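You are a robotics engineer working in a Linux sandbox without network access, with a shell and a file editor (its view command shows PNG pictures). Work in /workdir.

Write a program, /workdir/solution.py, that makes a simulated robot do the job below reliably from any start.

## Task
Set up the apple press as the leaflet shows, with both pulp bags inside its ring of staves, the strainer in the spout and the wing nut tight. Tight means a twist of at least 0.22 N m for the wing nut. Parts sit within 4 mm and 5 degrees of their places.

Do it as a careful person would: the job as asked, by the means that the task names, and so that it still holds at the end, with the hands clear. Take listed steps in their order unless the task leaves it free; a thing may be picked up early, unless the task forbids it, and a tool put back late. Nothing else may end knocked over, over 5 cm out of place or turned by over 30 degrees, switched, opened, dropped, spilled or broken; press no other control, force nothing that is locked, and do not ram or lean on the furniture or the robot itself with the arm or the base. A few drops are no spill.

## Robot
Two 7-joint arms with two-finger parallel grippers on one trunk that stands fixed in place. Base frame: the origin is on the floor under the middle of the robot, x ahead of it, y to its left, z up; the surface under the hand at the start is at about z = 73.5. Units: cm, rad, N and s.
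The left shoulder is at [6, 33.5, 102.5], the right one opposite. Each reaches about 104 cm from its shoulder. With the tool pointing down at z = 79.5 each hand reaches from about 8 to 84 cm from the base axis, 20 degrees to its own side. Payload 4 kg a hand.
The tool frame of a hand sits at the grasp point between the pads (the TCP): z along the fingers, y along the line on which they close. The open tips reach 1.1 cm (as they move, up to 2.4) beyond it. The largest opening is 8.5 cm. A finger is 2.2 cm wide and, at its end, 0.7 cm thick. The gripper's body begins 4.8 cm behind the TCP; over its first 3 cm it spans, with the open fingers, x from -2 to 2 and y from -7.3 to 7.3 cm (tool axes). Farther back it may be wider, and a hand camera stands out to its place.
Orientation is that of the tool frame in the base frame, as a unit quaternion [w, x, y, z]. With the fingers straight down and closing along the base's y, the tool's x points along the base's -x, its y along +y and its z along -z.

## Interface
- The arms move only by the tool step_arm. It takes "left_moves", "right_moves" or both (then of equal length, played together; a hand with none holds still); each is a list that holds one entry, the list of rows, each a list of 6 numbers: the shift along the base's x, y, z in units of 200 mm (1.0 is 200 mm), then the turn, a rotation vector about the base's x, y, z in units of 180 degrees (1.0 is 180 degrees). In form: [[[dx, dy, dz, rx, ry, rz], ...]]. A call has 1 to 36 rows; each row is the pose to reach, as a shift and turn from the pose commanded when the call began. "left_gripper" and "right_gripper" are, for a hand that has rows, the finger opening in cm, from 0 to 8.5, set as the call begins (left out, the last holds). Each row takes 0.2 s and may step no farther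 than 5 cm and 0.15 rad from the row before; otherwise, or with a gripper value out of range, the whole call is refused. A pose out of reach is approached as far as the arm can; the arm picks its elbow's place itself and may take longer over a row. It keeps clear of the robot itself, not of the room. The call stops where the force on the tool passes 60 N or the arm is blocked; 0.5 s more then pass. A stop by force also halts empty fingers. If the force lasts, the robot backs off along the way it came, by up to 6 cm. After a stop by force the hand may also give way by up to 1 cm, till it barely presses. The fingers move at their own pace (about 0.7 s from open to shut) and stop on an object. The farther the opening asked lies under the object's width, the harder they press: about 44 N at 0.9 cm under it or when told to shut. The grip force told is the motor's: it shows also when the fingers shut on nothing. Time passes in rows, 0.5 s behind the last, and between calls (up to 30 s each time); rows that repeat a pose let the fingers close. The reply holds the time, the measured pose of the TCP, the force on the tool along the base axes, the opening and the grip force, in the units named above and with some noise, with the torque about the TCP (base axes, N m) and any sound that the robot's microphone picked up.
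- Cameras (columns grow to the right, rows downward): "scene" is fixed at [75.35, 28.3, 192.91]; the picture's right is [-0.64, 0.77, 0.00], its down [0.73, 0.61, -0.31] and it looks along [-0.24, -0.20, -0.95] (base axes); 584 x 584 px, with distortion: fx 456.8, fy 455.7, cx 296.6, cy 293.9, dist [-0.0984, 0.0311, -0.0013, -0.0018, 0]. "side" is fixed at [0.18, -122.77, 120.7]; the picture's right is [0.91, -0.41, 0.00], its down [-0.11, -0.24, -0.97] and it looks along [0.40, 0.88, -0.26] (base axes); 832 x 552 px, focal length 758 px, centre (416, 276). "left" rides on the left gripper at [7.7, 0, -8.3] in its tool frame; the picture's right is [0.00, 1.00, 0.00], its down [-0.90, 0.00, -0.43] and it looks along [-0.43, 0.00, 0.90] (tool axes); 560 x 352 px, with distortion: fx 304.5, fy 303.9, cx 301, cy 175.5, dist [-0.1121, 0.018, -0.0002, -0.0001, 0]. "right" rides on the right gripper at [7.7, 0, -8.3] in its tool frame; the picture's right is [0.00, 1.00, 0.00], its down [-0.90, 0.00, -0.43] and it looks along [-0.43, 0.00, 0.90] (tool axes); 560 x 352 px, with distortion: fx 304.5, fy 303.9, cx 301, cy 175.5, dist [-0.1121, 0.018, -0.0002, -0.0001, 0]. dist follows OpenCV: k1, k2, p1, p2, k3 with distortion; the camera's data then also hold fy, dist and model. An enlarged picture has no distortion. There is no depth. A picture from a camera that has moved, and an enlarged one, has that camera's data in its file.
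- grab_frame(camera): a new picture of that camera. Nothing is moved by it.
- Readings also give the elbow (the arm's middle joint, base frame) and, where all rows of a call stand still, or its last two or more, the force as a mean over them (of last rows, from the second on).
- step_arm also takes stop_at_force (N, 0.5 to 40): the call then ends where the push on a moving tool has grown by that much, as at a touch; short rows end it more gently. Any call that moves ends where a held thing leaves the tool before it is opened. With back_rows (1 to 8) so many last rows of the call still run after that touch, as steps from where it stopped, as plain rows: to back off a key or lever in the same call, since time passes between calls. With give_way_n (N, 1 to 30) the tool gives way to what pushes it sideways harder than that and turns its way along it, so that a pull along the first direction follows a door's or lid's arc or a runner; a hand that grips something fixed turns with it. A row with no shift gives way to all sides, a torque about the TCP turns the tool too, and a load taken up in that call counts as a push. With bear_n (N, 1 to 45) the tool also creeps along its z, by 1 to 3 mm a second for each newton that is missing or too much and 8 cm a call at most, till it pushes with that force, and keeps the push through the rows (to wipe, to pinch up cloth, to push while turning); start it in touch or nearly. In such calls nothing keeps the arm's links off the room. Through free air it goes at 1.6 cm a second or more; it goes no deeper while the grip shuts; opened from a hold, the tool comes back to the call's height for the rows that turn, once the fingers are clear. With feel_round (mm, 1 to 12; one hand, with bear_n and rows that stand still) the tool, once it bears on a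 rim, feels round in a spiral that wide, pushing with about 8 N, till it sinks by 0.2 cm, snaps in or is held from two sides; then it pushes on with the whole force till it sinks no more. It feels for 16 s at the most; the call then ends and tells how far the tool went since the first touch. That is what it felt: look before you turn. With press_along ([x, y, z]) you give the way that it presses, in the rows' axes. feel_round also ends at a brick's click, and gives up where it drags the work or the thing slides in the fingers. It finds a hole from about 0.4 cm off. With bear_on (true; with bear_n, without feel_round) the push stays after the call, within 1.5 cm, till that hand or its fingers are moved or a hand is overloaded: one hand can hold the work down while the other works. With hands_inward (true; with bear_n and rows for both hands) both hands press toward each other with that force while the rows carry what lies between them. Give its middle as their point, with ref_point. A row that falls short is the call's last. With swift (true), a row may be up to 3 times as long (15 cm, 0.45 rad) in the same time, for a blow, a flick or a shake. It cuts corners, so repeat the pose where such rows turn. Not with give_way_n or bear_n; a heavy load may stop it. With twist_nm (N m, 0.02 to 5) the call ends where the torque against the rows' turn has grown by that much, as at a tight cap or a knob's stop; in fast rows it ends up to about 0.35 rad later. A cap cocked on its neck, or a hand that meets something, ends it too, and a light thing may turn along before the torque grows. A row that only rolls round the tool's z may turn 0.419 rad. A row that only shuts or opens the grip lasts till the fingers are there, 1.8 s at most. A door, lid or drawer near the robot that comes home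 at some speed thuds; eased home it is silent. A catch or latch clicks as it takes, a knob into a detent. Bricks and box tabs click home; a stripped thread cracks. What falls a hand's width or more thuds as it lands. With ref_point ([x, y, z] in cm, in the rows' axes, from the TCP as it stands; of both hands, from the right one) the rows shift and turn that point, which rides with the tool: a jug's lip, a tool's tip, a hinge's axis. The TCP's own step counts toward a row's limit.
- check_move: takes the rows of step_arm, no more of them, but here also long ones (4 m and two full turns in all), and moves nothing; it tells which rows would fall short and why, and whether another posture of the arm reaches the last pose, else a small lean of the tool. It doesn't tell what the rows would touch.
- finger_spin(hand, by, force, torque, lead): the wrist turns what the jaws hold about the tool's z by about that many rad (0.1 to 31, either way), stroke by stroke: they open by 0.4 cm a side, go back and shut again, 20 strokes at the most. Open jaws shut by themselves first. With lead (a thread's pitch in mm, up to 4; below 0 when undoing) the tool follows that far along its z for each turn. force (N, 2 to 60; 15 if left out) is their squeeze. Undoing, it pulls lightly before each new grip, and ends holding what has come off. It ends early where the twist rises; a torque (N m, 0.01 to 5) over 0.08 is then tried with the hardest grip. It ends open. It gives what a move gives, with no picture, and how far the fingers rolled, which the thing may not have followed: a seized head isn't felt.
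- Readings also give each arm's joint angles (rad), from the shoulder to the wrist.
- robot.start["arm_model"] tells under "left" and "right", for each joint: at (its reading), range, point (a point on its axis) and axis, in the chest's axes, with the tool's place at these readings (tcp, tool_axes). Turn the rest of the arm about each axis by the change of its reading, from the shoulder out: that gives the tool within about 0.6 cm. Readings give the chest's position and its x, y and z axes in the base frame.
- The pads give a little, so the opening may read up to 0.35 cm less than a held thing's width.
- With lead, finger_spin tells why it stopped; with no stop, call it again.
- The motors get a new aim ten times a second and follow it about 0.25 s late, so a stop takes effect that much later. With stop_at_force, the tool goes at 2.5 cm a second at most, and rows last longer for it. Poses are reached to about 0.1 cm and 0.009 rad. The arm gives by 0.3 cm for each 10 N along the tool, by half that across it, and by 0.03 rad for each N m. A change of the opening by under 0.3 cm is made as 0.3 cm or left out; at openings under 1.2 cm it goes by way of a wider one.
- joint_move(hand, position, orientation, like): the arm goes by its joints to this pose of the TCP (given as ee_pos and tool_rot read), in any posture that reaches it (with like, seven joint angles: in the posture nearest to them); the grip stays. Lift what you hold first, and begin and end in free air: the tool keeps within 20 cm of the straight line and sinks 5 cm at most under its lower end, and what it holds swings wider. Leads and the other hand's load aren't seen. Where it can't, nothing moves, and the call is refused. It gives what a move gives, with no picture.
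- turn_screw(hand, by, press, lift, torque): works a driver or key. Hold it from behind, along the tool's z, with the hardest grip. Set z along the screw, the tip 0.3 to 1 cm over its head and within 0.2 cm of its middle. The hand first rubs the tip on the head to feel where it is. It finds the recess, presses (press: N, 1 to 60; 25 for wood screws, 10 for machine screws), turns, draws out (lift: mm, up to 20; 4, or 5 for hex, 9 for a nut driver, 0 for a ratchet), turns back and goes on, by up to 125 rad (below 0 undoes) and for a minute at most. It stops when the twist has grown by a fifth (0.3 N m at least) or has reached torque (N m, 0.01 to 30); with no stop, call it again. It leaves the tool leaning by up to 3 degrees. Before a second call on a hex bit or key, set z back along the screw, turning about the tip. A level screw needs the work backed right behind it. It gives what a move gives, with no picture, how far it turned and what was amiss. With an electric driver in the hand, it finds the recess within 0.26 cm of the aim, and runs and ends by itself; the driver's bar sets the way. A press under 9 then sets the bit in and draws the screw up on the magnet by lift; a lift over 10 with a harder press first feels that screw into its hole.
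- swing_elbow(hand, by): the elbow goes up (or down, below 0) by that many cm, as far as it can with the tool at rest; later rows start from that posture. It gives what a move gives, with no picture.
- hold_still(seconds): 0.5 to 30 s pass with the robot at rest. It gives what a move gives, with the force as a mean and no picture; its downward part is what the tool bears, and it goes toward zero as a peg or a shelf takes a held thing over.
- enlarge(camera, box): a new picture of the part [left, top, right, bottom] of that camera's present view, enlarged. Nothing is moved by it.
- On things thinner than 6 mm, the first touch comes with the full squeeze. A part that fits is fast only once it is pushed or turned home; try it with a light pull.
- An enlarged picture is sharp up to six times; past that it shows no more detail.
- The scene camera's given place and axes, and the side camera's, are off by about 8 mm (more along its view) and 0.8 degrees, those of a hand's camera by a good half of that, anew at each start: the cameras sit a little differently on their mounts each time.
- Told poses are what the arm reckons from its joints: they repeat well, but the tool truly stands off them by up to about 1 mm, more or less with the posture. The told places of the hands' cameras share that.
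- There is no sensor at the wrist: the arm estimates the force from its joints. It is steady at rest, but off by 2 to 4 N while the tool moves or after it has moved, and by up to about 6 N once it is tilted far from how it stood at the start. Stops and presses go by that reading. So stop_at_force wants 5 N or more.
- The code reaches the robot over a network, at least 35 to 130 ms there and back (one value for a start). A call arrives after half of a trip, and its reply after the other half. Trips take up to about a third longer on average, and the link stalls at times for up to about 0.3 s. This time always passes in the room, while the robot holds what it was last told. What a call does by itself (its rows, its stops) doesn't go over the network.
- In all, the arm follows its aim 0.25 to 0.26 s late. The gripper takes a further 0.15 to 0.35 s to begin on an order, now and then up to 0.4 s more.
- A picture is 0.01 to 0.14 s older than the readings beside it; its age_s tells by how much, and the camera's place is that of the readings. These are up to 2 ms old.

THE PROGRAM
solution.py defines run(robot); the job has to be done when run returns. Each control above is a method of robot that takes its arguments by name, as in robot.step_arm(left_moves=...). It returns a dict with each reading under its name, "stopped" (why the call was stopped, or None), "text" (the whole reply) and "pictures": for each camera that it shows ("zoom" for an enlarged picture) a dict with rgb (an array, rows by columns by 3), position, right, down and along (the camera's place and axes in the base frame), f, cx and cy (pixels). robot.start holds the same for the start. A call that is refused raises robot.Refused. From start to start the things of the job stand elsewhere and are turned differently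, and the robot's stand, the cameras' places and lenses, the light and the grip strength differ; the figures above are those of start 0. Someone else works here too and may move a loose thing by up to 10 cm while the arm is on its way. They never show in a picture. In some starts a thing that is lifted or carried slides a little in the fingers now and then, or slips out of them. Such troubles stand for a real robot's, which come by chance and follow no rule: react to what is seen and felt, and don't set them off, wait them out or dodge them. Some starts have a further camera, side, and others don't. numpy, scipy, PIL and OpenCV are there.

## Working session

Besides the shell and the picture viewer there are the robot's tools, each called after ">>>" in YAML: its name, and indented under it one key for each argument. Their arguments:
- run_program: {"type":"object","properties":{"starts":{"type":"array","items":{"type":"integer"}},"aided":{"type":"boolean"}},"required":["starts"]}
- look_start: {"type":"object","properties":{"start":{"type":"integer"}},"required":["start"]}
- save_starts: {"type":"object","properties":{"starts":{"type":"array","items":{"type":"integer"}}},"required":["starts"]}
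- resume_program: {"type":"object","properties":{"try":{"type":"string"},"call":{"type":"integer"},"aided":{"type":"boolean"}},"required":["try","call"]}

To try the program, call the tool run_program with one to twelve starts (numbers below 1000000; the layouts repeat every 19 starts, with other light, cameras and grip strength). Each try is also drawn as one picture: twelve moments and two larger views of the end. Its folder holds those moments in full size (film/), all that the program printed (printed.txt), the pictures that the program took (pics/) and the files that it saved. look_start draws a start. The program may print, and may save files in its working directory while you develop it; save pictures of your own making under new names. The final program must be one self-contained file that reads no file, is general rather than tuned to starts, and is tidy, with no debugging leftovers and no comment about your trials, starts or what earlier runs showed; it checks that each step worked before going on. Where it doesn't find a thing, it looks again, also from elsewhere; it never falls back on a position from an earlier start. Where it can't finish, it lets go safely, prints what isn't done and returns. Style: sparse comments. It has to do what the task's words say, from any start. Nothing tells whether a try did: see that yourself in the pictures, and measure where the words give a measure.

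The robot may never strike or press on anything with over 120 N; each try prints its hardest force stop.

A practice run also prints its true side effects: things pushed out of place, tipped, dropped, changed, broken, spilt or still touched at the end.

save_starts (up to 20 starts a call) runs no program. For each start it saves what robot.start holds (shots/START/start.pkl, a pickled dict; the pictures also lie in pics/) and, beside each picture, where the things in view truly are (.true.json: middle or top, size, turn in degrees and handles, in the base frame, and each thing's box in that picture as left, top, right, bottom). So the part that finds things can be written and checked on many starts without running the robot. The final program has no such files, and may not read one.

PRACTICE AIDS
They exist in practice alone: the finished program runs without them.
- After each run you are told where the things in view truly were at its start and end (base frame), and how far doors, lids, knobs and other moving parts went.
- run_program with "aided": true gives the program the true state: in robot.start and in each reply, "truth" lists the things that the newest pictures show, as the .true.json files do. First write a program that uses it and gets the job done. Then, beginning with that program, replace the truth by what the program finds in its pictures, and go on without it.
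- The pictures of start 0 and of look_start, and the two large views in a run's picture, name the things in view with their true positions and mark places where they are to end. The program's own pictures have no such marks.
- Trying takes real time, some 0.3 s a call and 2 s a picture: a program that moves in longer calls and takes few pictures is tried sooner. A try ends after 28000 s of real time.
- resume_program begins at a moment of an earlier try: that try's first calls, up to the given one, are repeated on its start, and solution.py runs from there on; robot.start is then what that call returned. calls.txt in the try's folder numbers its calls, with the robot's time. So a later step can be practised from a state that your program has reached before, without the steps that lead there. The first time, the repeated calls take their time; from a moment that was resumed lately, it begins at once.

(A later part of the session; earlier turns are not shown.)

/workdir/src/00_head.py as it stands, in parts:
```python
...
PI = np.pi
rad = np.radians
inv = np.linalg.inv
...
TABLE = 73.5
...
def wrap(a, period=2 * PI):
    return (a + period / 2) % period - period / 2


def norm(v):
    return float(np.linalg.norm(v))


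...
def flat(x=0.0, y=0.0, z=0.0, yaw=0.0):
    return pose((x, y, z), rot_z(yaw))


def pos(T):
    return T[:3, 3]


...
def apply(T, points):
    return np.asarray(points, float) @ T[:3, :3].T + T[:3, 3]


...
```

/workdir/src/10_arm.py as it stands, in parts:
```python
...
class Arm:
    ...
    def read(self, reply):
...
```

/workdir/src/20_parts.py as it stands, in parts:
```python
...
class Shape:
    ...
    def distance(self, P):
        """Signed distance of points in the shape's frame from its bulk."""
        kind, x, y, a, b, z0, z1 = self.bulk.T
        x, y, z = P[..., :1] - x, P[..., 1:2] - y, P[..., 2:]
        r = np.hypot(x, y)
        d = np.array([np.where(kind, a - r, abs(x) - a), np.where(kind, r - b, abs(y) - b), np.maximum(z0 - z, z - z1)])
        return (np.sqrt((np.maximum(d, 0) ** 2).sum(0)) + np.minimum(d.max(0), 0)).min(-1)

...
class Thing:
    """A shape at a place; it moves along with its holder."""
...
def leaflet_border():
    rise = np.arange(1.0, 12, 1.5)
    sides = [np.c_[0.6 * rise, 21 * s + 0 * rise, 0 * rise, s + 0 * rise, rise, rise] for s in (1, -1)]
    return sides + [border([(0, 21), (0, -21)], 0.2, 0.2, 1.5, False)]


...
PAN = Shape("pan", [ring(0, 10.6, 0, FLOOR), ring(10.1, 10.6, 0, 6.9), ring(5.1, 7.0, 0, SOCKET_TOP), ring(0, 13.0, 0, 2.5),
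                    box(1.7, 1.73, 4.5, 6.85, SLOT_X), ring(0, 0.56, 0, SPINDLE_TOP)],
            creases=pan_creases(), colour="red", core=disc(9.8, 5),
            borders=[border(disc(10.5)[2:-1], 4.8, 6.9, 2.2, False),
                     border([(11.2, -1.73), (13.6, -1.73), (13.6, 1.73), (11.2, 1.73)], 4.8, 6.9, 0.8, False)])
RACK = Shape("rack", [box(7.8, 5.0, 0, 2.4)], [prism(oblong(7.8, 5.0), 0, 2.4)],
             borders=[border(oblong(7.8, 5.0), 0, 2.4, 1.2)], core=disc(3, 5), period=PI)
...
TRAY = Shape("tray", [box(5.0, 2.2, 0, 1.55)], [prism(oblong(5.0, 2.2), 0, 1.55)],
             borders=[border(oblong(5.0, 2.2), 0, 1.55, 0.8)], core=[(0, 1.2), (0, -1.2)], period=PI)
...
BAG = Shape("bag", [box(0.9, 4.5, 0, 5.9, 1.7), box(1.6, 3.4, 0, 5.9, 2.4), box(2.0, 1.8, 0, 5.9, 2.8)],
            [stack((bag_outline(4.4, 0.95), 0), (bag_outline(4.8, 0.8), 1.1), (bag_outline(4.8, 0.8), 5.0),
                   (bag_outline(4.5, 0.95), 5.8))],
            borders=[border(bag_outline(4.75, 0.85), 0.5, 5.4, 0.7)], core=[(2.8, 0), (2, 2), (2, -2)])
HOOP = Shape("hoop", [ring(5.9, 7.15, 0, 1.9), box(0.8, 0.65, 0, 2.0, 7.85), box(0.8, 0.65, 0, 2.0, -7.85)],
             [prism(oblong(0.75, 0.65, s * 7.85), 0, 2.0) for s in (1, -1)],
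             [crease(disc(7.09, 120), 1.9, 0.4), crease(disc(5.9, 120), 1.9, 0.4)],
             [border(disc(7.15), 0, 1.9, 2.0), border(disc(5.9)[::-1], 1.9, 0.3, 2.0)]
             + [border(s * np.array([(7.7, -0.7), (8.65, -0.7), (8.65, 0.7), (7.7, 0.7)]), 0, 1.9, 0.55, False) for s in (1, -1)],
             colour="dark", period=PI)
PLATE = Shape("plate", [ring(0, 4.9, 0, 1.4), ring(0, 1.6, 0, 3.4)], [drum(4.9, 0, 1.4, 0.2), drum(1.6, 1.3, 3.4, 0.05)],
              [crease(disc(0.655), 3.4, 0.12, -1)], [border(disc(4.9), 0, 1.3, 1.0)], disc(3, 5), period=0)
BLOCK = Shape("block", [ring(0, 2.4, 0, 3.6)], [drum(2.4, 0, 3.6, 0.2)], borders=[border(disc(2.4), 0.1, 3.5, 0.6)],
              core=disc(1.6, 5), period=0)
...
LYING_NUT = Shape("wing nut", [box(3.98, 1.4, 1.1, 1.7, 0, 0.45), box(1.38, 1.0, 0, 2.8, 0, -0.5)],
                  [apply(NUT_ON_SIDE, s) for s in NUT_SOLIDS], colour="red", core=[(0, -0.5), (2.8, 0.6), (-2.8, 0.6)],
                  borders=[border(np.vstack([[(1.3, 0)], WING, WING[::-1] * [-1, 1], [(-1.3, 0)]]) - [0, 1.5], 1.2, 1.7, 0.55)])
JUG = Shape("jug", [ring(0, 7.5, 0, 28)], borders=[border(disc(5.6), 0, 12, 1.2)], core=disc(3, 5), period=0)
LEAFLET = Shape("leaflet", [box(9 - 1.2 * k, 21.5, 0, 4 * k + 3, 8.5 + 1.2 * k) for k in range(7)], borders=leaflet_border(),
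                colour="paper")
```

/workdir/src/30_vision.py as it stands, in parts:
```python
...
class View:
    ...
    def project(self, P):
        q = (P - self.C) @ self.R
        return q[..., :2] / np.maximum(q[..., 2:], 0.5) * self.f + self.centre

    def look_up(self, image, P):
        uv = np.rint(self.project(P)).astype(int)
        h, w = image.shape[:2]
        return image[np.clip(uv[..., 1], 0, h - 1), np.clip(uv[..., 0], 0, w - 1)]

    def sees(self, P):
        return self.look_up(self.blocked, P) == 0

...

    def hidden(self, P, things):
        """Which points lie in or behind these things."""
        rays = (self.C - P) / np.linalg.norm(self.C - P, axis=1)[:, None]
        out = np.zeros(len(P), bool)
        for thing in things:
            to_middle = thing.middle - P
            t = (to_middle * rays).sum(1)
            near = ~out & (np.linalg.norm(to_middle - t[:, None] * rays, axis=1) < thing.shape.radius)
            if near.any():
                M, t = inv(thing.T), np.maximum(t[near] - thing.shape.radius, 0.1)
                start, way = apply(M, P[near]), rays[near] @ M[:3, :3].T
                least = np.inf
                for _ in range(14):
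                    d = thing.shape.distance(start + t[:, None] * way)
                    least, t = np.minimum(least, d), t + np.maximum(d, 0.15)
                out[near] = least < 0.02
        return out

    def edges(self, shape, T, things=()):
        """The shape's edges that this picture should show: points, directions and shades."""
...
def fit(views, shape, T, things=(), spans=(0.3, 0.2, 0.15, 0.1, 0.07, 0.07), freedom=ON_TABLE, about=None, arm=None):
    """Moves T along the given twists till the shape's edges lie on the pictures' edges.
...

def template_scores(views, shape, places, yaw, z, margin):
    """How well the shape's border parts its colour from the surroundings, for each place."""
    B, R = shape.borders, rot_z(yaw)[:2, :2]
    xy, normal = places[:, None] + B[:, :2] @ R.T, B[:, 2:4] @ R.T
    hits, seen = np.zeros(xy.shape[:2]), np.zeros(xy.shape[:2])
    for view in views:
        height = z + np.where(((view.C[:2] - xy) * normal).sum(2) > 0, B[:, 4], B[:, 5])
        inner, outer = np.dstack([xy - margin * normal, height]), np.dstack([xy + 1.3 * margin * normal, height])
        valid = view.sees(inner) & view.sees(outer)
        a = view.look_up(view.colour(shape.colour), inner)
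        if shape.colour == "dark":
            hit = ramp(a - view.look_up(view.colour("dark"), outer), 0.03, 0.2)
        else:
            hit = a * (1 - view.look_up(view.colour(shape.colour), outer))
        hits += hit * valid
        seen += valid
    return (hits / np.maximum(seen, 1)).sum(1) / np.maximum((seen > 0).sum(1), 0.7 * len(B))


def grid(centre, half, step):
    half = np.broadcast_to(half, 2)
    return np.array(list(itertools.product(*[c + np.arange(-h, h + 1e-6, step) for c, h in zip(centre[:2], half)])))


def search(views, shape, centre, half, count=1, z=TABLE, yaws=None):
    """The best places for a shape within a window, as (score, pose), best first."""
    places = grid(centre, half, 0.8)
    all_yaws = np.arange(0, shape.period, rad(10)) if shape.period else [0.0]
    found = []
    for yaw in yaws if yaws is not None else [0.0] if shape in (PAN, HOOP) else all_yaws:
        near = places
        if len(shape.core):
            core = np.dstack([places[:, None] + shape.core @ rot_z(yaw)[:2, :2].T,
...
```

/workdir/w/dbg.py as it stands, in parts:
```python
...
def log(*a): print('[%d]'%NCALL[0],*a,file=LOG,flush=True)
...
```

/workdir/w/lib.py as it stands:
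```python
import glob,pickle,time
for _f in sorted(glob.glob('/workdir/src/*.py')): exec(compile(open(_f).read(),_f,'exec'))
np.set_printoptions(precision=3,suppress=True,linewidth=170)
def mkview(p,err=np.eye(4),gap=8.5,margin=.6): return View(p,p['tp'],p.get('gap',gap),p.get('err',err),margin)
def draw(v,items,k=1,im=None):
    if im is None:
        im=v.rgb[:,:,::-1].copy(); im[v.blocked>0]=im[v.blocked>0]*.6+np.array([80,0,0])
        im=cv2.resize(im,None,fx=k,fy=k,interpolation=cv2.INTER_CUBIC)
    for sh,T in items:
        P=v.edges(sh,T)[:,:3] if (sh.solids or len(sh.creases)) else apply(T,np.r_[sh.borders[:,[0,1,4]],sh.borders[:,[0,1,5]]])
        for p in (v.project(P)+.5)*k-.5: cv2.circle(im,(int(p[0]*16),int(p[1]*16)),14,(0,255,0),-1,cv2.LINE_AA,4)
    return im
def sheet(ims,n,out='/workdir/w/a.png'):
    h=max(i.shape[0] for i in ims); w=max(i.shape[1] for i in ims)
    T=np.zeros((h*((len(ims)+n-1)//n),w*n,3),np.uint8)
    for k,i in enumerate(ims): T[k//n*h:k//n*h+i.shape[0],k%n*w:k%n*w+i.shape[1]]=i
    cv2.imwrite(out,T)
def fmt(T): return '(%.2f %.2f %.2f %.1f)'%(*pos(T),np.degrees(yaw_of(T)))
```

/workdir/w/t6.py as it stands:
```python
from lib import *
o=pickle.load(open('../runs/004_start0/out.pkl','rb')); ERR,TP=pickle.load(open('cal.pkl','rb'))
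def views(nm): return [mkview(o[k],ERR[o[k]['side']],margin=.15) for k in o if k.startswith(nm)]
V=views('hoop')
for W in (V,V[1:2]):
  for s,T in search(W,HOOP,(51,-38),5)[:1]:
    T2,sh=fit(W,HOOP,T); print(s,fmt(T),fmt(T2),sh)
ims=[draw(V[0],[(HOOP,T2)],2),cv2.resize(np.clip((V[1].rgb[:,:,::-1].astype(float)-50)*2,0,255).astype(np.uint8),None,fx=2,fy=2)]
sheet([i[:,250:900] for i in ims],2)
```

View /workdir/w/a.png

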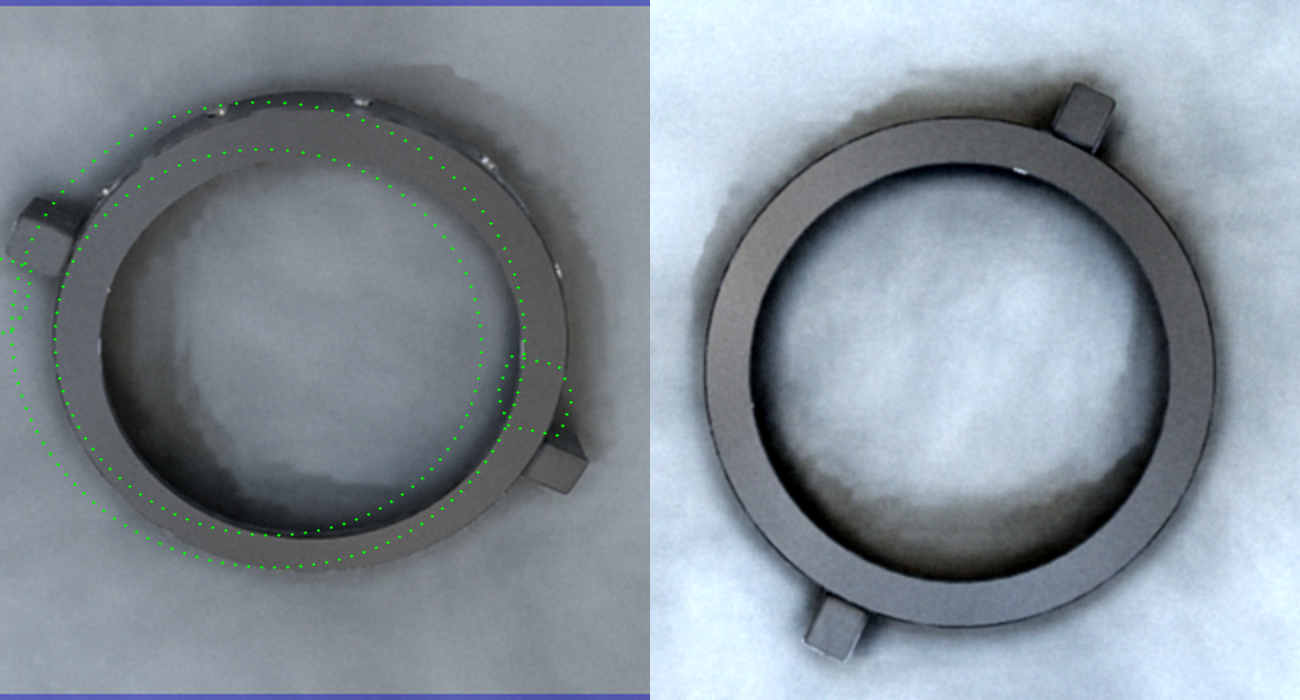

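```bash
cd /workdir && python - <<'E'
s=open('src/30_vision.py').read()
s=s.replace('''    def hidden(self''','''    def grain(self, blur):
        """Sharp edges as vectors of twice their angle, blurred by so many pixels."""
        sharp = np.log(self.img + 20) - cv2.GaussianBlur(np.log(self.img + 20), (0, 0), 2.0)
        gx, gy = [cv2.Sobel(sharp, cv2.CV_32F, *order, scale=0.125) for order in ((1, 0), (0, 1))]
        xx, yy, xy = (gx * gx).sum(2), (gy * gy).sum(2), (gx * gy).sum(2)
        floor = 6 * np.median(xx + yy) + 1e-5
        return cv2.GaussianBlur(np.dstack([yy - xx, -2 * xy]) / (xx + yy + floor)[..., None], (0, 0), blur)

    def hidden(self''')
a=s.index('def template_scores')
s=s[:a]+'''def best_pose(views, shape, T, poses, things, step):
    """Of poses near T, about step apart, the one whose edges the pictures support most."""
    moves, scores = np.array(poses) @ inv(T), np.zeros(len(poses))
    for view in views:
        E = view.edges(shape, T, things)
        grain = view.grain(max(0.8, 0.5 * step * view.f / norm(pos(T) - view.C)))
        for i in range(0, len(moves) if len(E) else 0, 500):
            M = moves[i:i + 500]
            P, Q = [X @ M[:, :3, :3].transpose(0, 2, 1) + M[:, None, :3, 3] for X in (E[:, :3], E[:, :3] + 0.01 * E[:, 3:6])]
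            dx, dy = np.moveaxis(view.project(Q) - view.project(P), 2, 0)
            g = view.look_up(grain, P)
            scores[i:i + 500] += (view.sees(P) * (g[..., 0] * (dx * dx - dy * dy) + g[..., 1] * 2 * dx * dy)
                                  / (dx * dx + dy * dy + 1e-12)).sum(1)
    return poses[int(scores.argmax())]


'''+s[a:s.index('def search')]+'''def search(views, shape, centre, half, things=(), count=3):
    """The best places on the table for a shape within a window, as (score, pose), best first."""
    places = grid(centre, half, 0.8)
    for thing in things:
        beside = thing.shape.distance(apply(inv(thing.T), np.c_[places, np.full(len(places), TABLE + 1)]))
        places = places[beside > (1.0 if shape in (BAG, LEAFLET) else 0.7 * np.ptp(shape.cloud[:, 1]) / 2)]
    round_first = shape in (PAN, HOOP)
    found = []
    for yaw in np.arange(0, 0.1 if round_first else shape.period or 0.1, rad(10)):
        near = places
        if len(shape.core):
            core = apply(flat(z=TABLE + shape.borders[:, 5].mean(), yaw=yaw), np.c_[shape.core, np.zeros(len(shape.core))])
            core = np.c_[places, np.zeros(len(places))][:, None] + core
            seen = np.array([v.sees(core) for v in views])
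            hits = np.array([v.look_up(v.colour(shape.colour), core) for v in views]) * seen
            near = places[hits.sum((0, 2)) > 0.55 * seen.sum((0, 2)) + 0.3]
        if len(near):
            scores = template_scores(views, shape, near, yaw, 0.55)
            found += [(scores[i], near[i], yaw) for i in np.argsort(-scores)[:60]]
    peaks = []
    for _, xy, yaw in sorted(found, key=lambda f: -f[0]):
        if len(peaks) < count and all(norm(xy - other) > 1.2 * shape.radius for other, _ in peaks):
            peaks.append((xy, yaw))
    out = []
    for xy, yaw in peaks:
        for window, step, turn, margin in ((0.8, 0.27, rad(4), 0.35), (0.24, 0.12, rad(1.5), 0.22)):
            near = grid(xy, window, step)
            tries = yaw + turn * np.arange(-2, 3) if shape.period else np.zeros(1)
            if shape is PAN and margin > 0.3:
                tries = np.arange(0, 2 * PI, turn)
            scores = np.array([template_scores(views, shape, near, a, margin) for a in tries])
            i, j = np.nonzero(scores >= scores.max() - 0.005)
            xy, yaw = near[j].mean(0), tries[i[0]] + wrap(tries[i] - tries[i[0]]).mean()
        score, T = float(template_scores(views, shape, xy[None], yaw, 0.5)[0]), flat(*xy, TABLE, yaw)
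        if shape is HOOP:
            T = best_pose(views, shape, T, [flat(*p, TABLE, yaw) for p in grid(xy, 2.1, 0.14)], things, 0.14)
            T = best_pose(views, shape, T, [T @ flat(yaw=a) for a in rad(np.arange(0, 180, 1.0))], things, 0.14)
        out.append((score, T))
    return sorted(out, key=lambda f: -f[0])
'''
s=s.replace('places, yaw, z, margin):','places, yaw, margin):').replace('height = z + np.where','height = TABLE + np.where')
open('src/30_vision.py','w').write(s)
s=open('src/20_parts.py').read()
s=s.replace('''borders=leaflet_border(),
                colour="paper")''','''borders=leaflet_border(),
                core=[(1, y) for y in (-20, -7, 7, 20)], colour="paper")''')
open('src/20_parts.py','w').write(s)
E
cd w && python t6.py && cat > s3.py <<'E'
from lib import *
ims=[]
for f in sorted(glob.glob('../runs/006_*/out.pkl'))+['../runs/007_start0/out.pkl']:
    o=pickle.load(open(f,'rb'))
    V=[mkview(p) for p in o.values()] if 'pics' not in o else [mkview(p,margin=.15) for p in [dict(p,err=o['extra'][s]) for p,s in zip(o['pics'],o['extra']['sides'])]]
    print(f[-10:-8],end=' '); things=[]; t=time.time()
    for sh,n in ((PAN,1),(LEAFLET,1),(RACK,2),(PLATE,1),(TRAY,1),(BAG,2),(JUG,1),(HOOP,1),(BLOCK,1),(LYING_NUT,1)):
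        c,h={LEAFLET:((80,-10),(20,40)),JUG:((85,40),(25,40))}.get(sh,((52,12),(32,66)))
        r=search(V,sh,c,h,things,n+1); things+=[Thing(sh,T) for s,T in r[:n] if s>.3]
        print(sh.name[:4],'/'.join('%d'%(100*s) for s,T in r[:n+1]),end=' ')
        if sh is HOOP: print('%.2f'%fit(V,sh,r[0][1],spans=(.3,.2,.15))[1],end=' ')
    print('%.0fs'%(time.time()-t))
    X,Y=np.meshgrid(np.arange(100,15,-.3),np.arange(75,-55,-.3),indexing='ij'); P=np.dstack([X,Y,X*0+74.5])
    best=np.full(X.shape,1e9); im=np.zeros(X.shape+(3,),np.uint8)
    for v in V:
        d=np.where(v.sees(P),np.hypot(X-v.C[0],Y-v.C[1]),1e10); m=d<best; im[m]=v.look_up(v.rgb,P)[m][:,::-1]; best=np.minimum(best,d)
    for t in things:
        for p in apply(t.T,t.shape.borders[:,[0,1,4]]): cv2.circle(im,(int((75-p[1])/.3),int((100-p[0])/.3)),1,(0,255,0),-1)
    ims.append(im)
sheet(ims,4)
E
python s3.py
```

```text
0.5683500221811044 (50.87 -37.70 73.50 154.8) (50.83 -37.75 73.50 154.8) 0.6492434662998624
0.4810376397164708 (50.90 -37.74 73.50 154.5) (50.83 -37.75 73.50 154.8) 0.6265560165975104
19 pan 87 leaf 87/25 rack 81/69/37 plat 100/30 tray 98/60 bag 92/90/80 jug 79 hoop 59/38 0.40 bloc 100/44 wing 63 6s
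20 pan 79 leaf 75/48 rack 68/51/31 plat 99/37 tray 95/66 bag 92/91/44 jug 9 hoop 55/40 0.44 bloc 60/37 wing 83 6s
21 pan 77/27 leaf 77/47 rack 75/72/32 plat 97/33 tray 98/58 bag 98/56/46 jug 75 hoop 61/37 0.40 bloc 100/26 wing 62/18 5s
22 pan 77 leaf 85/33 rack 82/54/36 plat 100/46 tray 100/34 bag 98/95/56 jug 4 hoop 68/34 0.42 bloc 100/59 wing 89/33 5s
24 pan 78/18 leaf 77/46 rack 73/60/48 plat 95/48 tray 77/77 bag 95/77/56 jug 76 hoop 68/41 0.35 bloc 74/63 wing 94/33 6s
25 pan 83/21 leaf 74/42 rack 79/73/37 plat 100/50 tray 100/49 bag 82/72/61 jug 80 hoop 73/38 0.65 bloc 100/42 wing 72/28 6s
26 pan 70 leaf 38/24 rack 72/62/27 plat 95/34 tray 91/40 bag 95/91/55 jug  hoop 64/37 0.36 bloc 99/45 wing 88 5s
28 pan 82 leaf 85/12 rack 86/77/25 plat 100/31 tray 99/40 bag 100/98/47 jug  hoop 66/41 0.32 bloc 100/36 wing 98/35 5s
30 pan 69 leaf 74/16 rack 72/64/27 plat 99/26 tray 100/46 bag 100/99/59 jug  hoop 65/44 0.43 bloc 90/40 wing 68 5s
32 pan 75 leaf 41/25 rack 73/55/30 plat 95/40 tray 98/57 bag 97/89/61 jug  hoop 65/43 0.22 bloc 86/41 wing 74 6s
34 pan 76 leaf 95/25 rack 77/58/29 plat 92/31 tray 94/40 bag 95/94/52 jug  hoop 63/40 0.49 bloc 92/46 wing 99 6s
35 pan 78 leaf 64/34 rack 75/46/28 plat 98/29 tray 98/58 bag 100/98/73 jug  hoop 53/38 0.41 bloc 93/41 wing 64/23 6s
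t0 pan 86 leaf 63/26 rack 81/80/27 plat 99/25 tray 96/66 bag 95/85/36 jug 76 hoop 58/27 0.36 bloc 100/34 wing 98 6s
```

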